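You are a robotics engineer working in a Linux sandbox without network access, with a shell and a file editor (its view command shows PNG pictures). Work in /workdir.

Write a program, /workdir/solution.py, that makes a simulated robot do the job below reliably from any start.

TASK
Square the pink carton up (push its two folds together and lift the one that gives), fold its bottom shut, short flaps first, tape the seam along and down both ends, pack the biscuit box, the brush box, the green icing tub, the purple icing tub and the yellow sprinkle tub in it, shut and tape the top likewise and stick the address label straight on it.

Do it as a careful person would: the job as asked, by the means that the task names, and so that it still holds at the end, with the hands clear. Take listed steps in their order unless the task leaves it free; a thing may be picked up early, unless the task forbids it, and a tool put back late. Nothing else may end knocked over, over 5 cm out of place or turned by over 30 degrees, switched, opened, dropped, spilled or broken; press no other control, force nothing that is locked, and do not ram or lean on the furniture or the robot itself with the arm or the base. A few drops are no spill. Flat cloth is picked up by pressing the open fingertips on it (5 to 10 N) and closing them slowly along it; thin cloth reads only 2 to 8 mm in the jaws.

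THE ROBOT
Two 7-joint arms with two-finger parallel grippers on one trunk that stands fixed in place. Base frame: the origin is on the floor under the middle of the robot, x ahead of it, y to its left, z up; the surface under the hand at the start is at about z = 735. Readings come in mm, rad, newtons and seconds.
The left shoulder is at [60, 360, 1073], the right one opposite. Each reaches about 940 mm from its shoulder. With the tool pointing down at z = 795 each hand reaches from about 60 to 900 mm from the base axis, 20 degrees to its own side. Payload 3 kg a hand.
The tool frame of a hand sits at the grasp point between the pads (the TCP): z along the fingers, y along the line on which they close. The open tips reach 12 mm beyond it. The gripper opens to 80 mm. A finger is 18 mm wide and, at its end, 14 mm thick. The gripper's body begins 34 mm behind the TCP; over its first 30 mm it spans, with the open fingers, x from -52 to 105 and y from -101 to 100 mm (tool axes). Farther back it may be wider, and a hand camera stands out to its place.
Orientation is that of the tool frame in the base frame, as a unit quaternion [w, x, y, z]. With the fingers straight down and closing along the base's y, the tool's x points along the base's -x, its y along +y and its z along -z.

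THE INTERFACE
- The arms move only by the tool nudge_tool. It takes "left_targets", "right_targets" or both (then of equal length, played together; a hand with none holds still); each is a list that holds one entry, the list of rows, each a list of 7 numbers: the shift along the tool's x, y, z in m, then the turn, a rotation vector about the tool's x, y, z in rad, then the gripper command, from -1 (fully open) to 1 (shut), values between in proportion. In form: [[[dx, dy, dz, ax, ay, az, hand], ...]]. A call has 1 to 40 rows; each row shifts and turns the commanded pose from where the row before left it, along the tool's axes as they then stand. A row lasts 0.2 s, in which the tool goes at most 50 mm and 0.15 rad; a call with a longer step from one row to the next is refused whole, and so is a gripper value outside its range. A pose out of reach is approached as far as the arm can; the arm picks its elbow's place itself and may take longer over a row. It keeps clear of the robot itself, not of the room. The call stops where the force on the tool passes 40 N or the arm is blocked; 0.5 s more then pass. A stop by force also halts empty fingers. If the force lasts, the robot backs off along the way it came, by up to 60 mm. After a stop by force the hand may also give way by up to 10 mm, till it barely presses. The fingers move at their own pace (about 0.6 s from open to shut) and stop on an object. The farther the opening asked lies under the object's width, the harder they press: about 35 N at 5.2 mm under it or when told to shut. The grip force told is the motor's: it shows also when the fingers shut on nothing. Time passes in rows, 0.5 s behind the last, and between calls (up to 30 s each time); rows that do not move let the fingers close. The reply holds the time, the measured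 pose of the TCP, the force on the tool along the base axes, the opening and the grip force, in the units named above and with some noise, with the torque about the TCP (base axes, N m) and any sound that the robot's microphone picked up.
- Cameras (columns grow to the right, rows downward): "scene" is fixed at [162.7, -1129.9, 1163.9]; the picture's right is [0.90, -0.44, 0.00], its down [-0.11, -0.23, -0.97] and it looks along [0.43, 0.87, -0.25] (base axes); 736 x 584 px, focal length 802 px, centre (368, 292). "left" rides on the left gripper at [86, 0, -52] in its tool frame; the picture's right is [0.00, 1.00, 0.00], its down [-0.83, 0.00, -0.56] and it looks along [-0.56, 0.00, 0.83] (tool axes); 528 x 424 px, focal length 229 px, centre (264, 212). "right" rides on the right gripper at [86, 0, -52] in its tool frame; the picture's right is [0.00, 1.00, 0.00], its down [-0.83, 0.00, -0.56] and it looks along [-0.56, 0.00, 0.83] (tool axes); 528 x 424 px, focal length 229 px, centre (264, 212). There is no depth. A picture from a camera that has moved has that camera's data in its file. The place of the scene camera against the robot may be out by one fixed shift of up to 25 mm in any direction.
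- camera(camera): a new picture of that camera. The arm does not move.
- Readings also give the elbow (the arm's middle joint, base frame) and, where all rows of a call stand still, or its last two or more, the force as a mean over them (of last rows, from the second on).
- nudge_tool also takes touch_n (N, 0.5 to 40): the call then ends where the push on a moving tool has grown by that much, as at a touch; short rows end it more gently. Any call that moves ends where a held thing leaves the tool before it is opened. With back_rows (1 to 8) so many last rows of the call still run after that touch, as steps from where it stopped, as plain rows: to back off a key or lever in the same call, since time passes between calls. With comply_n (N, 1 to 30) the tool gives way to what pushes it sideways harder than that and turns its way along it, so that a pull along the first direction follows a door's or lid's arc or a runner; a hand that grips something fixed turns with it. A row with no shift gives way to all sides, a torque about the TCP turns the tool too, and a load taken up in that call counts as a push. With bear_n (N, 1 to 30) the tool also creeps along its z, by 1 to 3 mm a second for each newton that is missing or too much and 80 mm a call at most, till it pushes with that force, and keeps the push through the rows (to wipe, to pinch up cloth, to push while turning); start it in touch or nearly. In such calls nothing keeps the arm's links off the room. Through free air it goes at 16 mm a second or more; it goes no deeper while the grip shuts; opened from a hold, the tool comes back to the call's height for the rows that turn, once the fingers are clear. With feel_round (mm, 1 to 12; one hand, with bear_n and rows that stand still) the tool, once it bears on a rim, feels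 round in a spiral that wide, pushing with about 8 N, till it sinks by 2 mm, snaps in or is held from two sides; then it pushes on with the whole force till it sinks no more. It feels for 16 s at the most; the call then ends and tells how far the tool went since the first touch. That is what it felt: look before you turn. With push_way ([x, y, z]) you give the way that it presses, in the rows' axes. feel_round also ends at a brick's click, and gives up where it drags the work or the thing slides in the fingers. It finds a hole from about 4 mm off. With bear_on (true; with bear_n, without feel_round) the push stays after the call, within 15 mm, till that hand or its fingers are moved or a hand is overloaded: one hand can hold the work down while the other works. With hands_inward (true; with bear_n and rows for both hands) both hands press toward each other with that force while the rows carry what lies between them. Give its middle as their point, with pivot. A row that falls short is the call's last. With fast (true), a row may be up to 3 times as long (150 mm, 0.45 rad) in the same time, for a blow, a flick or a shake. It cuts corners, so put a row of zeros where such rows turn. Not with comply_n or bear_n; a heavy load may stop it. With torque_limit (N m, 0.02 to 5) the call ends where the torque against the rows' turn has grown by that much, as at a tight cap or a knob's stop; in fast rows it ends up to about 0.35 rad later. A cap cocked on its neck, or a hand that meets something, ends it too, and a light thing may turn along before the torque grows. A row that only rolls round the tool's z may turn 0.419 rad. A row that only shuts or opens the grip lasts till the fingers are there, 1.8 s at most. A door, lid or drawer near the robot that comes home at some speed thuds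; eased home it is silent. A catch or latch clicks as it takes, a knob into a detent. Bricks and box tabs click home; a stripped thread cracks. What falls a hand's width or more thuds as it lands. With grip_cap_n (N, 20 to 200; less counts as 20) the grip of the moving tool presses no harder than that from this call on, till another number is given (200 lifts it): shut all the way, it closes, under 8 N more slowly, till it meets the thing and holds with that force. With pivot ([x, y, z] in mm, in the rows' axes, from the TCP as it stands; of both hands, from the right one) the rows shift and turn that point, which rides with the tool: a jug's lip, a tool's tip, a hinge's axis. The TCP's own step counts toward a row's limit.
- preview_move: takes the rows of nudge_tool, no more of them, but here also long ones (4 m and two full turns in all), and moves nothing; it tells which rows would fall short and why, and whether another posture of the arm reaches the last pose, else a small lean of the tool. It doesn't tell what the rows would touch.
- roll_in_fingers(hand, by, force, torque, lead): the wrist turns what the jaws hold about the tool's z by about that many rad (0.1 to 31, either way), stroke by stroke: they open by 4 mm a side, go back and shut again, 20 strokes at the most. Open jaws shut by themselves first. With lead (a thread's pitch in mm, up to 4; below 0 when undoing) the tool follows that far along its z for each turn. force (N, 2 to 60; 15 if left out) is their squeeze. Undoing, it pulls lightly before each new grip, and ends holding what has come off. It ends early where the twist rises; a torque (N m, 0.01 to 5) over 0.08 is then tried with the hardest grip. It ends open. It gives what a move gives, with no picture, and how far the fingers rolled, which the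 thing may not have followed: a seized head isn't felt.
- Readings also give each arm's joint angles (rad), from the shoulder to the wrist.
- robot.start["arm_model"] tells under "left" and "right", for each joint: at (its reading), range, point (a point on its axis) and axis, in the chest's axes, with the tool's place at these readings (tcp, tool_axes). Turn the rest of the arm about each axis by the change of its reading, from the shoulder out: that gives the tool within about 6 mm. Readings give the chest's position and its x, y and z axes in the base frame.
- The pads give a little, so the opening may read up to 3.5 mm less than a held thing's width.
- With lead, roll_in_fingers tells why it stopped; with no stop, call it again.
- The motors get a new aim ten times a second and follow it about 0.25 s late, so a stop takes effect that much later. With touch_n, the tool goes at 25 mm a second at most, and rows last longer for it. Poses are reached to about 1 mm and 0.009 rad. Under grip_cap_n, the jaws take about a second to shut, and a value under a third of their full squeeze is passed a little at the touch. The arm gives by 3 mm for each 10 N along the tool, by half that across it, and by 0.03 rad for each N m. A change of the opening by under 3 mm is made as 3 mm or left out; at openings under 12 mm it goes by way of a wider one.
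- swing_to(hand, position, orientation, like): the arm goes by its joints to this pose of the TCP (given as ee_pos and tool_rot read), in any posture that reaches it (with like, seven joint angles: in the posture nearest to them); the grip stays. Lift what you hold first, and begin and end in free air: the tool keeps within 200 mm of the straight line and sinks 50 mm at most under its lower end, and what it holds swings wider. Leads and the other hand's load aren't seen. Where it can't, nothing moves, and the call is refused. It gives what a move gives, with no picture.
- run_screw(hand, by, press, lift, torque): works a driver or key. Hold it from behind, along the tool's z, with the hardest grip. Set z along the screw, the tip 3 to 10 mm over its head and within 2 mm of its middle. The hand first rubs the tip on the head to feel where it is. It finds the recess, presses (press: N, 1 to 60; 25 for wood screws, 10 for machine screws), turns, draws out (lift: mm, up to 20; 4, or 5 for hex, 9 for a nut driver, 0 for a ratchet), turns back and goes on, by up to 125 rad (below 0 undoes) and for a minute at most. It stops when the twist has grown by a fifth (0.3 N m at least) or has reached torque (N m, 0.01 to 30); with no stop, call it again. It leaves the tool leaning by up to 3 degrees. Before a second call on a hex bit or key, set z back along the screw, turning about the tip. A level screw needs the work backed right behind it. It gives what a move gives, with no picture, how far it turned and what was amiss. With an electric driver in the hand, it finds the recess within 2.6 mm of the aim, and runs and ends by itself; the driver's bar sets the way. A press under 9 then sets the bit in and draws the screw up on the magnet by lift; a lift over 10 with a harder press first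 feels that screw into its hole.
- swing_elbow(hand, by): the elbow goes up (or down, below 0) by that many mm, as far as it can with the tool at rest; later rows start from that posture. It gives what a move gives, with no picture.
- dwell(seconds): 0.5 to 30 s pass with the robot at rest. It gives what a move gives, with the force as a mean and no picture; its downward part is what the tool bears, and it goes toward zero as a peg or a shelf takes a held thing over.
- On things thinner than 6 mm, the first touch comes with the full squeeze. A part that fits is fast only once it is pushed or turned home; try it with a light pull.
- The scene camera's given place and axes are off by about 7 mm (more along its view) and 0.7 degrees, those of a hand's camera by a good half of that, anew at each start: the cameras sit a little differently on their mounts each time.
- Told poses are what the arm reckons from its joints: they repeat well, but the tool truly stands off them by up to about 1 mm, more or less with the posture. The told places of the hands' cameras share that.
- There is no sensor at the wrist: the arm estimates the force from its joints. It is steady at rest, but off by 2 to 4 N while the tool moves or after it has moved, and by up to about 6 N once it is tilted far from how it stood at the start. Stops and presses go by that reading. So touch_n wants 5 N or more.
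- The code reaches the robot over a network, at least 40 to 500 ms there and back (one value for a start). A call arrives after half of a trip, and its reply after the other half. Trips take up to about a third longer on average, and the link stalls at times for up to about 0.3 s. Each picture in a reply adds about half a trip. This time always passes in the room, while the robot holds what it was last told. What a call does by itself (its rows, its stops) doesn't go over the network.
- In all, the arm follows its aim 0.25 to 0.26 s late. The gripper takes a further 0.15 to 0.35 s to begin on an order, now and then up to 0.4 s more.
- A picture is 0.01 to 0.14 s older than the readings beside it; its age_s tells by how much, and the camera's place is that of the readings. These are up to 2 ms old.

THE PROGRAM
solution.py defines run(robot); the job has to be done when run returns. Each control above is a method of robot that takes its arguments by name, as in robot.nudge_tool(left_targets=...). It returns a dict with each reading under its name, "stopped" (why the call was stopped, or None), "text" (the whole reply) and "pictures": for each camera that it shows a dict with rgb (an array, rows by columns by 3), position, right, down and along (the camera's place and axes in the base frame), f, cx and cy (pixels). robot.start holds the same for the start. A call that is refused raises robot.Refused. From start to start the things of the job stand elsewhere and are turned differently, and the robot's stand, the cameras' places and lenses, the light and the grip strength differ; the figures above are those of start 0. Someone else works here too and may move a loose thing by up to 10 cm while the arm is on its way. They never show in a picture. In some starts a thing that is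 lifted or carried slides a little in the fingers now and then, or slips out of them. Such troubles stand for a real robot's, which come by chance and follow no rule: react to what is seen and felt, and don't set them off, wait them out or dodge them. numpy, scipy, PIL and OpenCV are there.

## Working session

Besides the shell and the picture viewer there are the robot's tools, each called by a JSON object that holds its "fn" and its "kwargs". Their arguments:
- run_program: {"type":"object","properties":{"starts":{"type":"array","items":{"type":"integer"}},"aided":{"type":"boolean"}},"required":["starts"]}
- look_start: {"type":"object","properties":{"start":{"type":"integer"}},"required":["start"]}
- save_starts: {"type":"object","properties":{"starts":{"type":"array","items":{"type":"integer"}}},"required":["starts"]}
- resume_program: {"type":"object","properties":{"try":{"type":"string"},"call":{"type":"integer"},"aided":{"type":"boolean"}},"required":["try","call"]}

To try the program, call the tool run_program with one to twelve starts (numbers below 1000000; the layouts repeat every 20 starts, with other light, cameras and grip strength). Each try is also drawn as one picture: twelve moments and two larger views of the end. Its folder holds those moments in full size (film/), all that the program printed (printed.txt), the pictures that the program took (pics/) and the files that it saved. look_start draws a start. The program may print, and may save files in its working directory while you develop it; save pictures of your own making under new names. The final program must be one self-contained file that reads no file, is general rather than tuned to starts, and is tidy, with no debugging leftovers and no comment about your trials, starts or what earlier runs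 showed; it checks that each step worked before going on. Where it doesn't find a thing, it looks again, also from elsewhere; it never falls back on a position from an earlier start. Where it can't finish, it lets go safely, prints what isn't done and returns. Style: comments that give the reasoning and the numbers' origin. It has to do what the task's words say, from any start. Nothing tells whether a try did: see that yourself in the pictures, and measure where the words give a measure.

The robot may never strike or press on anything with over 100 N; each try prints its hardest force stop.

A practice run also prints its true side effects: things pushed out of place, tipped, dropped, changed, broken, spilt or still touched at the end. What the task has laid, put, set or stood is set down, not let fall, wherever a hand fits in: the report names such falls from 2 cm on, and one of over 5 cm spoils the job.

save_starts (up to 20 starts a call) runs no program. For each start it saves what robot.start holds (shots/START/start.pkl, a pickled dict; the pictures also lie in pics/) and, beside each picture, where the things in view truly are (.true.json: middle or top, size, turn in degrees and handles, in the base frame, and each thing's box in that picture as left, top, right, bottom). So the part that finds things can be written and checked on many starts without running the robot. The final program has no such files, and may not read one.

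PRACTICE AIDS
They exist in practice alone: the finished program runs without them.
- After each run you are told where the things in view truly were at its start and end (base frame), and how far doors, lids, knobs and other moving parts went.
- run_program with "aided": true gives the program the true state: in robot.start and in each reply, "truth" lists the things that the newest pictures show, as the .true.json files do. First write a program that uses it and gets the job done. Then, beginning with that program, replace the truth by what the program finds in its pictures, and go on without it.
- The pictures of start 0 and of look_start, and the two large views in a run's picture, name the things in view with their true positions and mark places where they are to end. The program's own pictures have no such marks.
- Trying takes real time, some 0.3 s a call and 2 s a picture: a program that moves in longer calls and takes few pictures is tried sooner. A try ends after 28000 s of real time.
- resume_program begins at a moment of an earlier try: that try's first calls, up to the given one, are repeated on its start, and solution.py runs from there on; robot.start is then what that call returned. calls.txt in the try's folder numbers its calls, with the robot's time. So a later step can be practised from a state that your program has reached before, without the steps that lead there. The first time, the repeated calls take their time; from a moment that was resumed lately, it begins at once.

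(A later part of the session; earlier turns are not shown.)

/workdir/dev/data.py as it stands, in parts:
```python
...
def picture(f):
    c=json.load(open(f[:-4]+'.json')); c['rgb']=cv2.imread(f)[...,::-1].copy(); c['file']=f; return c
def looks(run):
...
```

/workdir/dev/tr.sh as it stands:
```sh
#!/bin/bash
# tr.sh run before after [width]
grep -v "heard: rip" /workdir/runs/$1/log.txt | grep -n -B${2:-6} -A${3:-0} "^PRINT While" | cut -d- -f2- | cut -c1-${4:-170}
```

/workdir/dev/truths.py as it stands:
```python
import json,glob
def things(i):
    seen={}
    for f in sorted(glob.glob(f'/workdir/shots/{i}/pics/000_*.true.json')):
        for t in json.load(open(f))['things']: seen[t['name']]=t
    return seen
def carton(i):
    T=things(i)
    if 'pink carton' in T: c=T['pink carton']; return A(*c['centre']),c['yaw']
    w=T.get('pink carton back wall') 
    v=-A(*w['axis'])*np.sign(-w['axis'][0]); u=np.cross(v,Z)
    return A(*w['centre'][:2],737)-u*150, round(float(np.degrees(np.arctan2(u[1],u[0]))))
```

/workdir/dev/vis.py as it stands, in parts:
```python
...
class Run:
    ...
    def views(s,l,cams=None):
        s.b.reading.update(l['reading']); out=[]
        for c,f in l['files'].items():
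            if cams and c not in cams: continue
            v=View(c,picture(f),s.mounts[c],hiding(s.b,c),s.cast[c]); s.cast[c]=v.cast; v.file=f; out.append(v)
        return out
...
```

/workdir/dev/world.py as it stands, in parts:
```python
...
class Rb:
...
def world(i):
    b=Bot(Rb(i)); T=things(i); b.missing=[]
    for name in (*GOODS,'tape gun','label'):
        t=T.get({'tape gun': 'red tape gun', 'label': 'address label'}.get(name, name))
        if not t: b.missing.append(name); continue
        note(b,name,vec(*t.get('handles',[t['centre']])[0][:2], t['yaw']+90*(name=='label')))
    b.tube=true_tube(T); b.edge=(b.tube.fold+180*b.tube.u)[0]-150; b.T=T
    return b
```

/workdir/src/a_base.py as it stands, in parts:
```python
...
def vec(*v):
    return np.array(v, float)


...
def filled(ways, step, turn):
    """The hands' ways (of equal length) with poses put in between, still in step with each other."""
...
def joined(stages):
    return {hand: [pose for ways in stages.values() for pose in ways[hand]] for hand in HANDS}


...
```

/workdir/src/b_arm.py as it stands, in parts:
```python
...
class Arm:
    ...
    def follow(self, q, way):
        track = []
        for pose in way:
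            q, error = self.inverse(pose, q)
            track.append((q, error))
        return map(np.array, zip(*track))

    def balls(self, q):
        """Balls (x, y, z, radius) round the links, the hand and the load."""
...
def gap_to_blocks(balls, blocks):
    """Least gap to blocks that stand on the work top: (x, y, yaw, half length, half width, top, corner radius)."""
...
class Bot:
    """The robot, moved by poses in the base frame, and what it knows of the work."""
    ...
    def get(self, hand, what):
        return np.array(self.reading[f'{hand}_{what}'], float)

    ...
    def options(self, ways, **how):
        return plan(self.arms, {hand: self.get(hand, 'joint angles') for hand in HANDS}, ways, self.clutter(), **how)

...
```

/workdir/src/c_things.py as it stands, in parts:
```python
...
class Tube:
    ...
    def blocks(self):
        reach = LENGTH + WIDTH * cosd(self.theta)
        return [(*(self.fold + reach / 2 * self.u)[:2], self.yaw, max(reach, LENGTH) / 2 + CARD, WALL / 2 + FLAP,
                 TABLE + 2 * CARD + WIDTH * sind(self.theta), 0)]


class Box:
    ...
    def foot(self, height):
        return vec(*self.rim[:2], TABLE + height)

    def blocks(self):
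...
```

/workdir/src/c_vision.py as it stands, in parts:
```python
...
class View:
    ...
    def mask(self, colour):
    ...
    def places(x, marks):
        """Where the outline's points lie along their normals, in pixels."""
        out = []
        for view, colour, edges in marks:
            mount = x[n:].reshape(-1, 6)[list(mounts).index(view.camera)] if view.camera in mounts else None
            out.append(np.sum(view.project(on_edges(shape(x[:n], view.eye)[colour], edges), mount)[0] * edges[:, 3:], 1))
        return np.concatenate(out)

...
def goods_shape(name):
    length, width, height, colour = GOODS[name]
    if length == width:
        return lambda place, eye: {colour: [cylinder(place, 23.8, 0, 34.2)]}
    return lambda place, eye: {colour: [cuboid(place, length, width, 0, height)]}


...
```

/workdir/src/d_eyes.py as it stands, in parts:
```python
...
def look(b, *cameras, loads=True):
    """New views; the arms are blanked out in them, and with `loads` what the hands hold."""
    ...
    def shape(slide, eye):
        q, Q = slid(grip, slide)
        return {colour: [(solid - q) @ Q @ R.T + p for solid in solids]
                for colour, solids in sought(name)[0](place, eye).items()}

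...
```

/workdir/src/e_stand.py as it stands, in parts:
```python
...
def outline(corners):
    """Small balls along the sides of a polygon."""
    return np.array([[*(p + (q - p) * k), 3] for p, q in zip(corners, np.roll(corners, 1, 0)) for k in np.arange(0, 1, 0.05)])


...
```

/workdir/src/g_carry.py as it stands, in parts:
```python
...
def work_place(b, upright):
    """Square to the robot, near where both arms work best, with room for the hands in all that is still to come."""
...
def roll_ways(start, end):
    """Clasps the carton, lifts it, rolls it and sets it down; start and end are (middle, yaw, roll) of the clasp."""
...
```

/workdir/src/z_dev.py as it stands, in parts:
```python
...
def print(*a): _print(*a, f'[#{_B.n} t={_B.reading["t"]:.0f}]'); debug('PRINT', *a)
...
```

```bash
cd /workdir; awk '/===== taping the top/{f=1} f' runs/075_start100/log.txt | awk '/===== sticking/{exit} 1' | grep -v "^   >> *$" | cut -c1-150 | head -130
```

```text
===== taping the top 369 699.7 cpu 25
#370 702s ready<take_gun R[ 480 -300 1140] F[1 0 2] w49.6
#371 704s ready<take_gun R[ 600 -404 1014] F[2 0 1] w49.6
#372 705s close_in<take_gun R[ 599 -404  884] F[ 1 -1  1] w49.6
   #373 find tape gun [ 543. -408.    4.] 0.84/131 err [-0.7 -1.1 -0.3] 
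#374 707s close_in<take_gun R[ 598 -405  818] F[3 0 1] w49.6
   #375 find tape gun [ 545. -408.    3.] 0.83/131 err [ 0.7 -0.6 -0.5] 
#376 708s take_gun<seal R[ 600 -404  793] F[1 0 0] w49.6
#377 711s take_gun<seal R[ 600 -404  763] F[1 0 0] w49.6
#378 713s jaws<take R[ 600 -404  763] F[ 2 -1  0] w21.9
#379 714s take_gun<seal R[ 600 -405  783] F[ 2 -1 -4] w21.9
#380 717s take_gun<seal R[ 598 -405 1013] F[ 1  0 -5] w21.9
   ready score 0.1
#381 719s ready<rest L[ 581  420 1200] F[1 2 0] w80.0
#382 724s ready<lay R[ 500 -226 1153] F[ 3 -2 -5] w21.9
#383 726s ready<hold_flaps L[ 502   49 1029] F[ 2  3 -1] w80.0
   #385 carton [502. -24.  89.   2.  92.  92.  31.  34.] 0.85/383 err [-0.2  0.2  0.4 -0.1] true [95. 94. 32. 33.] 
#386 728s hold_flaps<lay L[484  52 955] F[2 2 1] w80.0
#387 735s hold_flaps<lay L[503  51 856] F[ 0  0 12] w79.2
#388 738s hold_flaps<lay L[503  64 853] F[ 0  2 13] w80.0
#390 740s jaws<hold_flaps L[502  64 853] F[ 1  1 12] w55.9
#391 743s up_right_wall<lay R[ 500 -191  975] F[ 3 -2 -5] w21.9
   #393 held tape gun [-2.4  0.8 -0.5] 0.62/103 0.62/102 0.62/103 true [-1.   0.7  1.1]
#394 746s up_right_wall<lay R[ 501 -167  972] F[ 2 -1 -6] w21.9
#395 748s up_right_wall<lay R[ 501 -163  972] F[ 2 -6 -5] w21.9
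   >> heard: rip
#396 749s up_right_wall<lay R[ 500 -164  971] F[ 3 -6 -5] w22.0
#397 750s up_right_wall<lay R[ 501 -164  971] F[ 2 -4 -6] w22.0
#398 752s up_right_wall<lay R[ 501 -164  971] F[ 2 -6 -5] w22.0
#399 753s up_right_wall<lay R[ 501 -164  972] F[ 2 -6 -6] w22.0
#400 755s up_right_wall<lay R[ 501 -163  981] F[ 1 -5 -7] w22.0
   >> heard: rip
#401 756s up_right_wall<lay R[ 501 -164  992] F[ 2 -6 -4] w22.0
#402 758s up_right_wall<lay R[ 500 -164 1002] F[ 2 -6 -5] w22.0
   >> heard: rip
#403 760s up_right_wall<lay R[ 500 -164 1012] F[ 5 -6 -5] w22.0
#404 764s up_right_wall<lay R[ 500 -165 1042] F[ 2 -2 -5] w21.9
   #406 carton [505.  -3.  88.   2.  92.  92.  90.  90.] 0.82/126 err [ 0.3 -2.3  0.8  0.1] true [95. 94. 90. 90.] 
#407 769s along_seam<lay R[ 500 -102 1043] F[ 2 -2 -4] w21.9
#408 770s press<along_seam R[ 499 -101 1042] F[ 3 -2 -4] w21.9
#409 772s press<along_seam R[ 499 -101 1040] F[ 3 -2 -4] w21.9
#410 773s press<along_seam R[ 499 -101 1039] F[ 3 -2 -4] w21.9
#411 774s press<along_seam R[ 499 -101 1037] F[ 2 -2 -5] w21.9
#412 775s press<along_seam R[ 499 -101 1036] F[ 2 -2 -5] w21.9
#413 776s press<along_seam R[ 500 -101 1034] F[ 2 -2 -5] w21.9
#414 778s press<along_seam R[ 500 -101 1034] F[ 2 -2 -2] w21.9
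#415 779s press<along_seam R[ 499 -101 1033] F[ 2 -2  2] w21.9
   >> heard: rip
#416 782s along_seam<lay R[ 500  -71 1033] F[ 3 -3  5] w21.9
   >> heard: rip
#417 784s along_seam<lay R[ 501  -42 1033] F[ 1 -3  4] w21.9
   >> heard: rip
#418 787s along_seam<lay R[ 502    8 1033] F[ 2 -4  5] w21.9
   >> heard: rip, rip
#419 789s along_seam<lay L[503  84 880] F[ 1  3 -2] w55.9
#420 791s along_seam<lay L[608 235 979] F[-1  0  0] w55.9
   ready score 0.1
#421 795s ready<rest L[ 580  420 1200] F[ 0  2 -1] w55.9
#422 798s along_seam<lay R[ 503   48 1033] F[ 3 -4  6] w21.9
   >> heard: rip
#423 801s along_seam<lay R[ 504   98 1033] F[ 5 -4  5] w21.9
   >> heard: rip, rip
#424 806s along_seam<lay R[509 260 939] F[ 3 -2 -5] w21.9
   #426 carton [505.  -0.  87.   2.  92.  92.  90.  90.] 0.88/186 err [ 1.   0.3  0.5 -0.3] true [95. 94. 90. 90.] 
   ready score 0.12
#427 808s ready<down_left_wall L[ 580  420 1200] F[1 2 0] w80.0
#428 812s ready<down_left_wall L[603 -16 957] F[-1  0  2] w80.0
#429 814s down_left_wall<lay L[563 -14 872] F[2 1 2] w80.0
#430 816s down_left_wall<lay L[564 -15 853] F[-2  4 14] w80.0
   #432 carton [503.  -3.  87.   2.  92.  92.  90.  90.] 0.76/299 err [-2.3 -2.5  0.2  0.2] true [95. 94. 90. 90.] 
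#433 822s down_left_wall<lay R[512 293 908] F[ 3 -2 -5] w21.9
#434 823s press<down_left_wall R[512 292 908] F[ 2 -1 -6] w21.9
#435 825s press<down_left_wall R[512 290 908] F[ 2 -2 -6] w21.9
#436 826s press<down_left_wall R[512 289 908] F[ 2 -2 -4] w21.9
#437 827s press<down_left_wall R[512 287 908] F[ 3 -2 -4] w21.9
#438 828s press<down_left_wall R[512 286 909] F[ 3 -3 -5] w21.9
#439 830s press<down_left_wall R[512 285 908] F[ 3 -1 -5] w21.9
#440 831s press<down_left_wall R[510 284 908] F[ 3  1 -6] w21.9
   >> heard: rip
#441 833s down_left_wall<lay R[510 284 897] F[ 2  2 -4] w21.9
   >> heard: rip
#442 835s down_left_wall<lay R[510 283 888] F[ 3  2 -3] w21.9
#443 837s down_left_wall<lay R[510 283 878] F[ 3  3 -3] w21.9
   >> heard: rip
#444 839s down_left_wall<lay R[510 282 868] F[ 3  4 -3] w21.9
#445 841s cut<down_left_wall R[510 273 885] F[ 2  2 -6] w21.9
#446 843s cut<down_left_wall R[509 254 910] F[ 3  4 -6] w21.9
#447 846s cut<down_left_wall R[509 231 933] F[ 2  2 -6] w21.9
   >> heard: snap, rip, snap, rip
#448 848s down_left_wall<lay R[510 261 942] F[ 2 -3 -5] w21.9
#449 850s down_left_wall<lay L[603 -16 957] F[0 0 1] w80.0
   ready score 0.1
#450 854s ready<rest L[ 580  420 1200] F[ 2  2 -1] w80.0
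#451 862s down_left_wall<lay R[ 488 -223 1149] F[ 1 -1 -5] w21.9
   >> heard: snap
#452 866s ready<put_gun_back R[ 600 -404 1014] F[ 1 -1 -4] w21.9
   #454 held tape gun [ 1.   1.4 -0.5] 0.75/24 0.81/26 true [-0.6 -1.   1.1]
#455 870s put_gun_back<seal R[ 600 -404  792] F[ 2 -1 -4] w21.9
#456 873s put_gun_back<seal R[ 601 -404  765] F[ 0  0 -4] w21.9
#457 875s jaws<let_go R[ 601 -404  765] F[ 0  0 -1] w50.0
#458 878s put_gun_back<seal R[ 601 -404  883] F[ 3 -1 -2] w50.0
#459 879s put_gun_back<seal R[ 600 -405 1013] F[1 0 0] w50.0
#460 881s ready<rest L[ 480  299 1140] F[ 0  3 -2] w80.0
#461 883s ready<rest R[ 480 -300 1140] F[ 1 -2  0] w50.0
   #464 carton [505.  -3.  87.   2.  92.  92.  90.  90.] 0.82/491 err [-1.2 -0.9  0.2 -0. ] true [95. 94. 90. 90.] 
   #464 taped True 
```

```bash
cd /workdir; for r in runs/074_* runs/075_*; do echo -n "$(basename $r):$(grep -c refused: $r/log.txt) "; done; echo; for r in runs/074_* runs/075_*; do grep -A1 "refused:" $r/log.txt | grep "^#" | awk '{print $3}'; done | sort | uniq -c; grep -B32 -A12 "arms find no way" runs/075_start116/log.txt | cut -c1-130 | uniq | head -70
```

```text
074_start1:12 074_start11:52 074_start15:2 074_start18:13 074_start19:5 074_start2:3 074_start3:6 074_start5:5 074_start6:6 074_start9:8 075_start100:0 075_start104:39 075_start107:55 075_start108:6 075_start110:7 075_start111:54 075_start112:6 075_start113:56 075_start114:8 075_start115:0 075_start116:19 075_start117:0 
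      4 ready<begin
     93 ready<lay
#448 907s take_gun<seal R[ 440 -367  784] F[ 0  0 -7] w21.9
#449 910s take_gun<seal R[ 440 -367 1015] F[ 0 -2 -7] w21.9
   ready score 0.1
#450 912s ready<rest L[ 580  420 1200] F[-1  2  0] w80.0
   route right 2 -100
   >> swing_to refused: it found no way there; nothing moved
   route right 2 -105
   >> swing_to refused: it found no way there; nothing moved
   route right 2 -105
   >> swing_to refused: it found no way there; nothing moved
   route right 2 -105
   >> swing_to refused: it found no way there; nothing moved
   route right 2 -105
   >> swing_to refused: it found no way there; nothing moved
   route right 2 -105
   >> swing_to refused: it found no way there; nothing moved
   route right 2 -105
   >> swing_to refused: it found no way there; nothing moved
   route right 2 -105
   >> swing_to refused: it found no way there; nothing moved
   route right 2 -105
   >> swing_to refused: it found no way there; nothing moved
   route right 3 -224
   >> swing_to refused: it found no way there; nothing moved
   route right 2 -105
   >> swing_to refused: it found no way there; nothing moved
   route right 2 -105
#451 922s ready<lay R[ 480 -300 1140] F[ 2 -1 -7] w21.9
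   >> swing_to refused: it found no way there; nothing moved
   route right 3 -145
#452 923s ready<lay R[ 480 -300 1139] F[ 1 -2 -6] w21.9
   >> swing_to refused: it found no way there; nothing moved
PRINT While taping the top: the arms find no way to their places.
#453 926s ready<put_gun_back R[ 441 -366 1014] F[ 1 -1 -6] w21.9
   #455 held tape gun [ 4.5 -3.5  0.8] 0.52/64 0.52/64 0.52/64 true [ 2.8 -0.  -2. ]
#456 930s put_gun_back<seal R[ 435 -367  795] F[ 2 -1 -6] w21.9
#457 934s put_gun_back<seal R[ 435 -367  768] F[ 0 -1 -5] w21.9
#458 936s jaws<let_go R[ 435 -367  768] F[ 1  0 -1] w50.0
#459 939s put_gun_back<seal R[ 434 -368  885] F[ 1 -1 -3] w50.0
#460 941s put_gun_back<seal R[ 436 -368 1015] F[-1 -1 -2] w50.0
#461 943s ready<take_gun R[ 441 -366 1014] F[-1 -1 -1] w50.0
#462 945s close_in<take_gun R[ 441 -367  884] F[ 0  0 -1] w50.0
   #463 find tape gun [ 382. -381.   11.] 0.81/124 err [-2.3 -2.   0.1] 
#464 947s close_in<take_gun R[ 435 -370  884] F[ 2  0 -2] w50.0
   #465 find tape gun [ 381. -381.   11.] 0.82/127 err [-2.5 -2.1  0.1] 
```

```bash
cd /workdir; grep -n "swing_to" runs/075_start116/calls.txt | sed -n '1,3p' | cut -c1-250; head -3 runs/075_start116/calls.txt | cut -c1-200; dev/tr.sh 075_start114 10 6
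```

```text
1:1 1.4 s swing_to
2:2 3.3 s swing_to
6:6 7.1 s swing_to
1 1.4 s swing_to
2 3.3 s swing_to
3 3.6 s camera
#192 378s ready<roll_carton L[ 437   98 1035] F[-1  1  4] w79.9
#193 382s ready<roll_carton R[ 446 -248 1035] F[ 2 -2 -2] w79.9
   #196 carton [441. -76.  92.  -2.  92.  92.  90.  90.] 0.77/371 err [ 1.   0.3  0.8 -0.2] true [91. 92. 90. 90.] 
#197 385s roll_carton<turn_over L[437  59 842] F[ 2 -1  2] w79.9 R[ 444 -211  841] F[ 3 -1 -3] w79.9
#198 387s roll_carton<turn_over L[437  45 855] F[-3 10  0] w79.9 R[ 446 -199  856] F[  4 -13  -2] w79.9
#199 396s roll_carton<turn_over L[441  46 847] F[ 1 10  2] w79.9 R[ 439 -198  848] F[ -1 -13  -4] w79.9
#200 396s roll_carton<turn_over L[441  46 824] F[2 9 2] w79.9 R[ 439 -197  823] F[  1 -14  -2] w79.9
#201 398s roll_carton<turn_over L[441  46 819] F[1 0 2] w79.5 R[ 439 -198  817] F[ 1 -4  0] w79.9
   >> the left wrist leant on something, up to 45 N
   >> stopped in row 4 (left hand): the arm was blocked (hand on something outside); the commanded pose is now the measured one
191:PRINT While turning the carton over: stopped in row 4 (left hand): the arm was blocked (hand on something outside); the commanded pose is now the measured one.
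#202 400s withdraw< L[442  46 984] F[ 1 -2  1] w79.9
   >> the left wrist leant on something, up to 27 N
#203 404s withdraw< R[ 439 -198  983] F[ 0  1 -3] w79.9
#204 407s ready<rest L[ 480  300 1140] F[0 0 0] w79.9
#205 410s ready<rest R[ 480 -300 1140] F[ 2  1 -1] w79.9
   #208 carton [440. -77.  89.   1.   0.  -0.   0.   0.] 0.80/340 err [-0.4 -2.2  0.5 -0.5] true [ 1. -0.  0.  1.] 
-
#299 565s ready<stow R[ 439  -59 1110] F[ 2  0 -4] w46.6
#300 566s ready<stow R[ 439  -58 1000] F[ 2 -1 -2] w46.6
   #303 carton [439. -75.  89.   2. -72. -74. -71. -73.] 0.84/340 err [ 0.7  0.9 -0.2 -0.3] true [-72. -72. -70. -71.] 
#304 568s stow<pack R[439 -57 901] F[ 0  0 -2] w46.6
#305 569s stow<pack R[438 -58 847] F[ 1  0 -2] w46.6
#306 572s stow<pack R[439 -58 796] F[ 3  0 -2] w46.6
#307 574s jaws<let_go R[439 -58 796] F[ 3  0 -2] w56.6
#308 576s stow<pack R[439 -58 901] F[ 2  0 -2] w56.6
#309 577s stow<pack R[ 439  -57 1001] F[ 3 -2  0] w56.6
   #310 inside yellow sprinkle tub False [ 23.  -3. 759.] tilt 8
303:PRINT While packing the yellow sprinkle tub: the yellow sprinkle tub is not seen in the carton.
#311 579s ready<rest L[ 480  300 1140] F[2 1 0] w0.0
#312 580s ready<rest R[ 480 -300 1140] F[ 1 -1 -2] w56.6
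   #315 carton [439. -75.  89.   1. -74. -77. -71. -72.] 0.85/350 err [ 0.4  1.  -0.1 -0.8] true [-72. -72. -70. -71.] 
   #315 find yellow sprinkle tub None 0.00/0 0.22/28
   #315 find biscuit box [660.  50. -31.] 0.67/60 0.38/10 0.29/14 0.67/60 err [-1.1 -1.1 -1.3] 
   #315 find brush box None 0.41/42 0.41/42 0.41/42 0.26/27
```

```bash
cd /workdir; grep -n "work_place\|find label\|ready score" runs/075_start114/log.txt | head -12 | cut -c1-140; for r in runs/07[2-5]_*; do grep -H "leant" $r/log.txt | head -3 | cut -c1-150; done; cat > dev/w11.py <<'E'
exec(open('/workdir/dev/world.py').read())
for i in range(20):
    b=world(i); out=[]
    g0=work_place(b,False); b.box=g0; g1=work_place(b,True)
    st=roll_ways((g0.top-75*Z,g0.yaw,-180),(g1.foot(76),g1.yaw,0)); ways=joined(st)
    o=b.options(ways); q=o[0][1]['left']; W=filled(ways,40,0.15)
    tr,err=b.arms['left'].follow(q[None],W['left']); balls=b.arms['left'].balls(tr)[:,0]
    per=[gap_to_blocks(balls[:,k:k+1],b.blocks['label']).min() for k in range(4,11)]
    print(i,g0.rim[:2],g1.rim[:2],'label',b.places['label'],round(o[0][0],2),np.round(per))
E
python3 dev/w11.py
```

```text
16:   #13 find label [529. 245.   0.] 0.94/205 err [-0.8  0.1  0. ] 
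35:   #35 work_place [440. -75.] 
91:   ready score 0.1
93:   ready score 0.08
99:   ready score 0.08
138:   ready score 0.1
146:   ready score 0.09
175:   ready score 0.1
190:   #190 work_place [440. -75.] 
215:   #208 find label None 0.59/42 0.24/21 0.61/43 0.23/22
218:   #212 find label [530. 245.  -0.] 0.81/121 err [ 0.5 -0.  -0. ] 
251:   ready score 0.1
runs/073_start3/log.txt:   >> the left forearm leant on something, up to 28 N
runs/074_start15/log.txt:   >> the left forearm leant on something, up to 43 N
runs/074_start15/log.txt:   >> the left forearm leant on something, up to 17 N
runs/074_start3/log.txt:   >> the left forearm leant on something, up to 30 N
runs/075_start114/log.txt:   >> the left wrist leant on something, up to 45 N
runs/075_start114/log.txt:   >> the left wrist leant on something, up to 27 N
0 [510. -15.] [500. -25.] label [811. 202.   6.] 0.56 [284. 183. 238. 214. 198. 198. 199.]
1 [460. -45.] [460. -45.] label [575. 345. -18.] 0.43 [198.  78.  74.   7.  -0.  28.  67.]
2 [450.   5.] [450.   5.] label [630. 345.   0.] 0.4 [207.  88. 122.  81.  74.  79.  84.]
3 [490. -15.] [490. -15.] label [728. 268.  -9.] 0.52 [241. 129. 176. 146. 134. 132. 129.]
4 [440.   5.] [440.   5.] label [744. 262.  28.] 0.37 [253. 153. 210. 193. 179. 181. 185.]
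5 [510. -45.] [510. -45.] label [642. 274.   8.] 0.59 [204.  83.  92.  29.  24.  35.  41.]
6 [440. -85.] [440. -85.] label [560. 237.  23.] 0.38 [195.  75.  75.   8.   2.  23.  40.]
7 [480. -45.] [480. -45.] label [636. 270. -27.] 0.49 [203.  82.  95.  59.  38.  36.  45.]
8 [490. -35.] [490. -35.] label [726. 233.  -8.] 0.53 [241. 130. 176. 146. 134. 133. 129.]
9 [440. -85.] [440. -85.] label [590. 284.  37.] 0.38 [198.  80.  95.  30.  33.  65.  92.]
10 [510. -55.] [510. -55.] label [662. 273.   8.] 0.59 [208.  88. 106.  47.  44.  55.  62.]
11 [570. -45.] [570. -45.] label [695. 291.  -7.] 0.66 [209.  89.  90.  30.  19.  20.  28.]
12 [510. -45.] [510. -45.] label [770. 215.   4.] 0.59 [253. 144. 193. 159. 149. 156. 160.]
13 [460.  -5.] [470. -65.] label [711. 234.  26.] 0.43 [227. 113. 158. 123. 114. 123. 136.]
14 [440. -75.] [440. -75.] label [530. 245.   0.] 0.38 [195.  75.  68.  -0.  -9.  -6.  -5.]
15 [440. -25.] [440. -15.] label [619. 203.  -3.] 0.37 [208.  90. 126. 103.  83.  81.  80.]
16 [510. -45.] [510. -45.] label [665. 294. -12.] 0.59 [208.  87. 103.  57.  43.  44.  55.]
17 [570. -15.] [570. -45.] label [748. 240.  18.] 0.66 [221. 100. 120.  68.  57.  66.  79.]
18 [440. -75.] [440. -75.] label [551. 240. -23.] 0.38 [195.  75.  72.  23.   3.  -4.   7.]
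19 [440. -15.] [440. -15.] label [601. 339.  14.] 0.37 [202.  81. 108.  54.  55.  70.  82.]
```

```bash
cd /workdir; for r in 076_start103 076_start116 076_start105 075_start116; do grep "find biscuit" runs/$r/log.txt | cut -c1-140; echo; done; for r in runs/074_* runs/075_*; do grep -h "find biscuit\|find brush" $r/log.txt | awk -v r=$(basename $r) '{s=""; for(i=1;i<=NF;i++) if($i ~ /\//) s=$i; printf "%s%s ", substr($3,1,2), s} END{print r}'; done; cat dev/off2.py | head -40
```

```text
   #13 find biscuit box [780. 120.  72.] 0.89/167 err [-2.5  0.7  1. ] 
   #79 find biscuit box [784. 117.  72.] 0.84/37 err [ 2.2 -2.3  0.6] 
   #81 find biscuit box None 0.47/46 0.47/46 0.17/20 0.03/1
   #191 find biscuit box [784. 116.  71.] 0.84/37 err [ 2.  -2.8  0.5] 
   #193 find biscuit box None 0.50/50 0.50/50 0.19/23 0.10/8

   #13 find biscuit box [699. 146.  80.] 0.94/187 err [-2.8  1.1 -0.2] 
   #75 find biscuit box [703. 142.  80.] 0.84/37 err [ 0.8 -3.3 -0.3] BAD
   #77 find biscuit box None 0.54/52 0.54/52 0.20/9 0.23/26
   #187 find biscuit box [703. 142.  80.] 0.84/37 err [ 0.6 -3.5 -0.2] BAD
   #189 find biscuit box [704. 143.  80.] 0.62/60 0.63/61 0.70/68 0.13/6 err [ 2.2 -2.2  0.3] 

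   #13 find biscuit box [787. 118.  52.] 0.90/159 err [-3.7 -0.1  0.2] 
   #75 find biscuit box [789. 118.  52.] 1.00/46 err [-2.2 -0.1  0.1] 
   #77 find biscuit box [804. 110.  52.] 0.68/63 0.13/8 0.25/7 0.34/42 err [-9.7  4.7 -0.5] BAD
   #79 find biscuit box None 0.05/5 0.02/1 0.17/10 0.15/7

   #13 find biscuit box [699. 146.  80.] 0.92/185 err [-2.9  1.3 -0.3] 
   #275 find biscuit box [700. 142.  82.] 0.73/61 0.40/14 0.43/15 0.71/60 err [-2.5 -3.1  1.7] 
   #334 find biscuit box [702. 141.  80.] 1.00/44 err [ 0.4 -3.5 -0.2] BAD
   #336 find biscuit box [703. 142.  80.] 0.80/77 err [ 1.5 -2.9  0.3] 

bi0.84/184 br0.99/198 bi0.98/43 bi0.88/88 br1.00/55 br0.87/45 br1.00/55 br0.96/104 br0.51/49 br0.95/52 br0.93/52 br1.00/55 br1.00/108 074_start1
bi0.90/170 br0.86/225 bi1.00/68 br0.94/72 074_start11
bi0.91/155 br0.93/227 bi0.93/71 br0.98/90 bi1.00/48 bi1.00/50 bi1.00/43 bi0.88/83 br1.00/58 br1.00/109 074_start15
bi0.98/179 br0.84/230 bi1.00/46 bi0.85/87 br1.00/55 br0.95/102 074_start18
bi0.98/205 br1.00/203 bi0.96/44 bi0.96/99 br1.00/56 br1.00/58 br1.00/58 br1.00/109 074_start19
bi0.96/155 br0.94/238 bi1.00/44 bi1.00/96 br1.00/58 br1.00/74 br0.81/63 br1.00/55 br0.94/101 074_start2
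bi0.83/158 br0.82/190 bi1.00/44 bi0.95/95 br1.00/55 br0.90/97 074_start3
bi0.98/165 br0.90/242 bi0.27/10 br0.95/82 bi1.00/44 bi0.31/26 bi0.82/50 br0.99/85 bi1.00/44 bi0.98/94 br1.00/57 br0.92/99 074_start5
bi0.91/208 br0.95/266 bi0.95/42 bi0.80/77 br1.00/55 br0.90/95 074_start6
bi0.96/216 br0.72/207 bi0.24/7 br0.66/67 bi0.39/7 bi0.42/8 bi0.42/8 bi1.00/46 bi0.84/84 br1.00/55 br1.00/108 074_start9
bi1.00/188 br0.95/258 bi1.00/46 bi1.00/102 br1.00/57 br0.99/107 075_start100
bi0.97/174 br0.90/222 bi0.95/80 br0.90/78 bi1.00/83 br0.93/81 bi1.00/46 bi0.98/101 br1.00/58 br1.00/108 075_start104
bi0.96/184 br0.79/207 bi0.94/83 br0.86/76 075_start107
bi0.92/174 br0.88/226 bi0.91/75 br0.99/85 075_start108
bi0.96/177 br0.85/235 bi0.36/9 br0.95/89 bi0.36/9 br0.91/86 075_start110
bi0.88/176 br0.79/213 075_start111
bi0.98/240 br0.84/187 bi0.42/8 br0.66/62 bi0.21/3 bi0.19/15 br0.69/66 bi0.14/11 br0.71/67 075_start112
bi0.96/182 br0.85/230 bi0.98/79 br0.92/81 075_start113
bi0.95/205 br0.87/242 bi0.91/82 br0.78/80 bi0.67/60 br0.26/27 br0.20/31 br0.16/37 br0.15/47 br0.16/56 bi1.00/46 bi0.91/92 br1.00/57 br1.00/108 075_start114
bi0.86/148 br0.75/184 bi0.95/75 br0.83/81 bi0.95/75 br0.86/84 bi0.94/74 br0.85/83 075_start115
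bi0.92/185 br0.88/235 bi0.71/60 br0.89/84 bi1.00/44 bi0.80/77 br1.00/58 br1.00/111 075_start116
bi0.32/53 br0.81/209 bi0.32/71 bi0.46/17 br0.41/31 bi0.68/81 bi0.30/20 br0.43/32 bi0.65/77 bi1.00/46 bi0.86/89 bi0.58/41 br0.53/41 bi0.20/17 bi1.00/46 bi0.87/90 075_start117
import sys,time
src=open('/workdir/solution.py').read().replace("_LOG = open('log.txt', 'w')","_LOG = sys.stdout")
exec(src)
arms={k:Arm(MODEL[k],vec(0,0,1073),sd) for k,sd in zip(HANDS,(1,-1))}
NOW={'left': vec(0.27, -0.4, -0.07, 2.36, -0.03, 1.18, 0.22), 'right': vec(0.06, -0.4, 0.11, 2.36, 0.05, 1.18, 0.15)}
```

```bash
cd /workdir; ls runs/076_start103/pics | grep png | awk -F_ '$1>=78 && $1<=90' | tr '\n' ' '; ls runs/076_start116/pics | grep png | awk -F_ '$1>=74 && $1<=85'| tr '\n' ' '; ls runs/075_start117/pics | grep png | head -8 | tr '\n' ' '; cat dev/fake.py | head -50; head -c 600 runs/076_start103/pics/$(ls runs/076_start103/pics | grep json | head -1)
```

```text
079_right.png 084_right.png 090_right.png 076_left.png 000_left.png 000_right.png 000_scene.png 003_scene.png 004_left.png 005_right.png 009_left.png 010_right.png """Dry run of solution.py on a robot that only integrates its rows: finds crashes, tells nothing about physics."""
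import sys,pickle,copy,time
exec(open('/workdir/dev/off2.py').read().replace("_LOG = sys.stdout","_LOG = open('/tmp/fake.log','w')"))
A=vec
exec(open('/workdir/dev/truths.py').read())
class Fake:
    class Refused(Exception): pass
    def __init__(s,i):
        s.start=pickle.load(open(f'/workdir/shots/{i}/start.pkl','rb')); s.T=list(things(i).values()); s.start['truth']=s.T
        s.r={k:v for k,v in s.start.items() if k not in('pictures','truth')}; s.r.update(text='',stopped=None); s.n=0
        s.arms={h:Arm(s.start['arm_model'][h],vec(*s.start['chest position']),sd) for h,sd in zip(HANDS,(1,-1))}
    def pose(s,h):
        w,x,y,z=s.r[h+'_tool_rot']; return vec(*s.r[h+'_ee_pos']),Rotation.from_quat([x,y,z,w]).as_matrix()
    def put(s,h,p,R,q=None):
        x,y,z,w=Rotation.from_matrix(R).as_quat(); s.r[h+'_ee_pos']=p; s.r[h+'_tool_rot']=[w,x,y,z]
        s.r[h+'_joint angles']=s.arms[h].inverse((p,R),np.array([s.r[h+'_joint angles'] if q is None else q]))[0][0]
    def reply(s,dt): s.n+=1; s.r['t']+=dt; return dict(s.r)
    def nudge_tool(s,**k):
        for h in HANDS:
            for row in k.get(h+'_targets',[[]])[0]:
                assert np.linalg.norm(row[:3])<=0.05 and np.linalg.norm(row[3:6])<=0.15 and abs(row[6])<=1,row
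                p,R=s.pose(h); s.put(h,p+R@vec(*row[:3])*1000,R@Rotation.from_rotvec(row[3:6]).as_matrix()); s.r[h+'_grip_width']=40*(1-row[6]); n=len(k[h+'_targets'][0])
        return s.reply(0.2*n+0.8)
    def swing_to(s,hand,position,orientation,like):
        w,x,y,z=orientation; s.put(hand,vec(*position),Rotation.from_quat([x,y,z,w]).as_matrix(),like); return s.reply(3)
    def dwell(s,seconds): return s.reply(seconds)
    def camera(s,camera): return dict(s.reply(0.3),truth=s.T,pictures={camera:s.start['pictures'][camera]})
if __name__=='__main__':
    _wp=work_place
    def work_place(b,up):
        b.fake=_wp(b,up); return b.fake
    def see_box(b):
        if hasattr(b,'fake') and (not hasattr(b,'box') or b.box.upright!=b.fake.upright): b.box=b.fake
        return b.box
    for i in sys.argv[1:]:
        f=Fake(int(i)); t=time.time(); run(f); builtins_print('calls',f.n,'sim',round(f.r['t']),'cpu',round(time.time()-t))
{"position": [473.9, 348.5, 1069.3], "right": [-0.0008, 1.0, 0.0001], "down": [0.8264, 0.0006, 0.5631], "along": [0.5631, 0.0005, -0.8264], "f": 229.4, "cx": 264.0, "cy": 212.0, "age_s": 0.042}
```

```bash
cd /workdir; cat dev/data.py | head -50; echo ------; cat dev/v10.py | head -50
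```

```text
"""Looks of a run with their pictures."""
import json,glob,os,cv2,numpy as np
def picture(f):
    c=json.load(open(f[:-4]+'.json')); c['rgb']=cv2.imread(f)[...,::-1].copy(); c['file']=f; return c
def looks(run):
    d=f'/workdir/runs/{run}'
    files=sorted(f for f in glob.glob(d+'/pics/*.png') if not os.path.basename(f).startswith('000_'))
    out=[];i=0
    for l in open(d+'/looks.jsonl'):
        L=json.loads(l); L['files']={}
        for c in L['cams']:
            if i>=len(files): return out
            assert files[i].endswith(f'_{c}.png'),(files[i],c)
            L['files'][c]=files[i]; i+=1
        out.append(L)
    return out
------
exec(open('/workdir/dev/vis.py').read())
for run in RUNS[:4]:
    print(run); last=None; out=[]
    for l in looks(run):
        if l['kind'] in('box','gun in hand','far') and l['step'] not in('pack','stand','turn') and true_box(l['truth']):
            up,t,_=true_box(l['truth'])
            if last is not None: out.append(f"{l['n']}{l['step'][-5:]}{(t-last)[:3].round().astype(int).tolist()}")
            last=t
    print(' '.join(out).replace(', ',','))
```

```bash
cd /workdir; cat > dev/rep.py <<'E'
"""Replays the looks of a run: views(run) yields (look record, views)."""
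exec(open('/workdir/dev/world.py').read()); exec(open('/workdir/dev/data.py').read())
def replay(run, want=lambda L: True):
    b=Bot(Rb(int(run.split('start')[1]))); first=True
    for L in looks(run):
        if not (want(L) or first or len(b.casts)<3): continue
        b.reading.update(L['reading']); b.mounts={c:np.array(m) for c,m in L['mounts'].items()}
        b.call=lambda control,camera: {'pictures':{camera:picture(L['files'][camera])}}
        V=look(b,*L['cams'],loads=False); first=False
        if want(L): yield b,L,V
def tplace(L,name):
    t=L['truth'].get({'tape gun':'red tape gun','label':'address label'}.get(name,name))
    return None if not t else vec(*t.get('handles',[t['centre']])[0][:2],t['yaw']+90*(name=='label'))
def overlay(v,shape,place,colour):
    im=np.clip(v.rgb*150,0,255).astype(np.uint8)[...,::-1].copy(); m=v.mask(colour)
    im2=im.copy(); im2[m>0.5]=(0.5*im2[m>0.5]+(127,0,127)).astype(np.uint8); im2[v.clear<0.5]//=3
    if place is not None:
        for c,s in shape(place,v.eye).items():
            e,at=v.outline(s,3)
            for a in at: cv2.circle(im2,tuple(map(int,a)),1,(0,255,0),-1)
    return np.hstack([im,im2])
E
cat > /tmp/a.py <<'E'
exec(open('/workdir/dev/rep.py').read())
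ims=[]
for run,ns in (('076_start103',(79,81)),('076_start116',(77,)),('075_start117',(13,))):
    for b,L,V in replay(run,lambda L:L['n'] in ns):
        ims.append(overlay(V[0],goods_shape('biscuit box'),tplace(L,'biscuit box'),'cream'))
cv2.imwrite('/workdir/v/a.png',cv2.resize(np.vstack([np.hstack(ims[:2]),np.hstack(ims[2:4])]),None,fx=0.85,fy=0.85))
E
python3 /tmp/a.py
```

```text
(no output)
```

View /workdir/v/a.png

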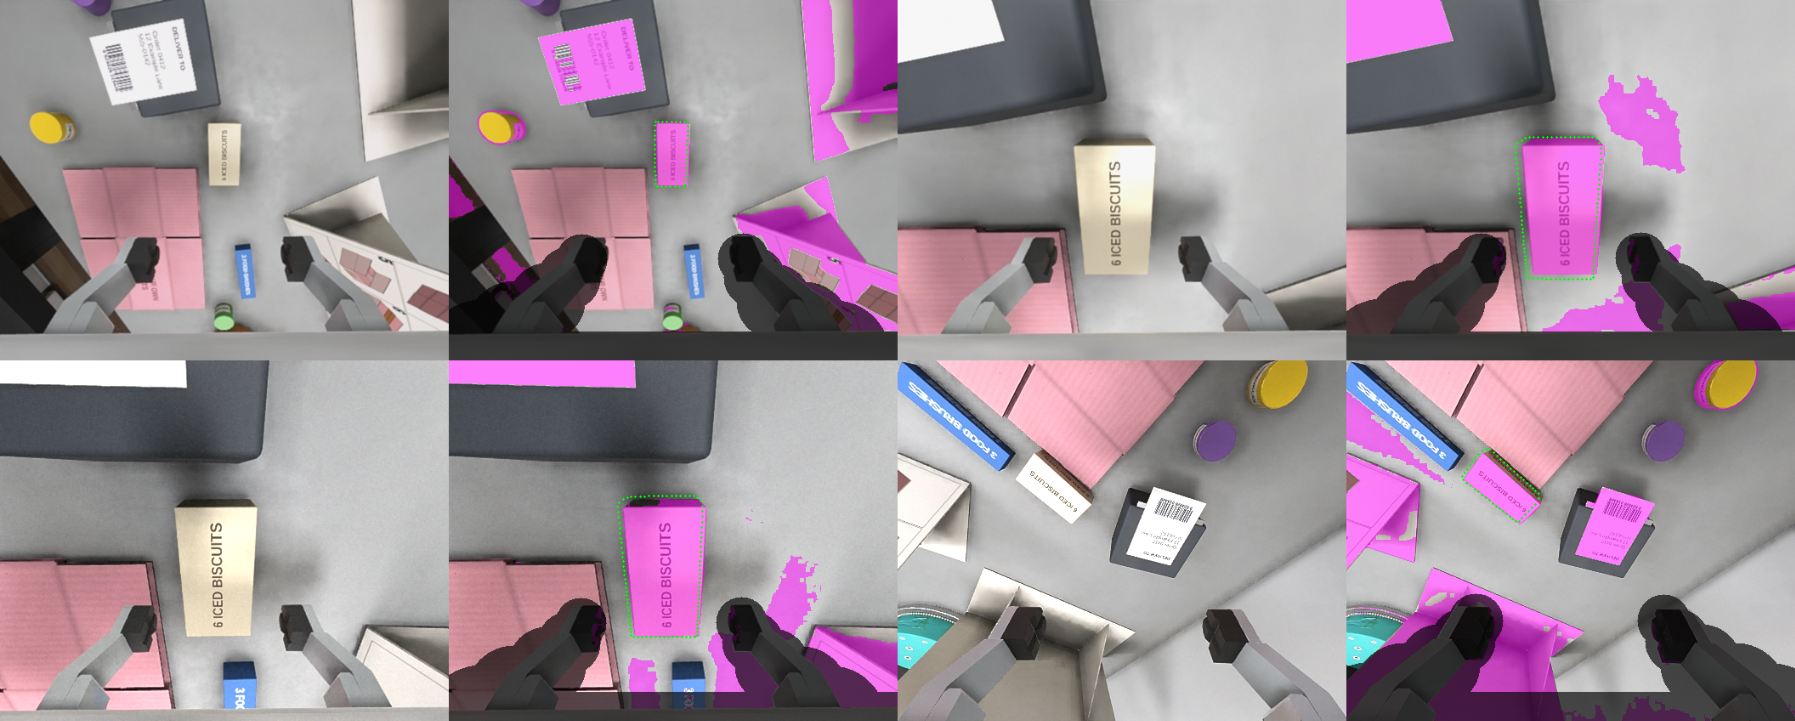

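```bash
cd /workdir; grep "find yellow" runs/075_start115/log.txt | cut -c1-120 | head; grep "find.*None" runs/075_start113/log.txt | cut -c1-120 | head -8; cat > /tmp/a.py <<'E'
exec(open('/workdir/dev/rep.py').read())
ims=[]
for b,L,V in replay('075_start115',lambda L:L['n']<25):
    for v in V:
        if v.camera=='left': ims.append(overlay(v,goods_shape('yellow sprinkle tub'),vec(632,316,0),'yellow'))
print(len(ims))
cv2.imwrite('/workdir/v/a.png',cv2.resize(np.vstack([np.hstack(ims[:2]),np.hstack(ims[2:4])]),None,fx=0.85,fy=0.85))
E
python3 /tmp/a.py
```

```text
   #13 find yellow sprinkle tub None 0.27/49
   #17 find yellow sprinkle tub None 0.26/58
   #21 find yellow sprinkle tub None 0.26/70
   #26 find yellow sprinkle tub None 
   #30 find yellow sprinkle tub None 0.31/43
   #34 find yellow sprinkle tub None 0.31/54
   #38 find yellow sprinkle tub None 0.30/65
   #42 find yellow sprinkle tub None 0.30/82
   #47 find yellow sprinkle tub None 
   #51 find yellow sprinkle tub None 0.33/45
   #95 find purple icing tub None 0.44/32 0.44/32
   #95 find yellow sprinkle tub None 0.32/30 0.32/30
   #99 find yellow sprinkle tub None 0.37/63 0.37/63
   #103 find yellow sprinkle tub None 0.37/72 0.38/74
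   #107 find yellow sprinkle tub None 0.35/72 0.36/74
   #111 find yellow sprinkle tub None 0.37/103 0.37/103
5
```

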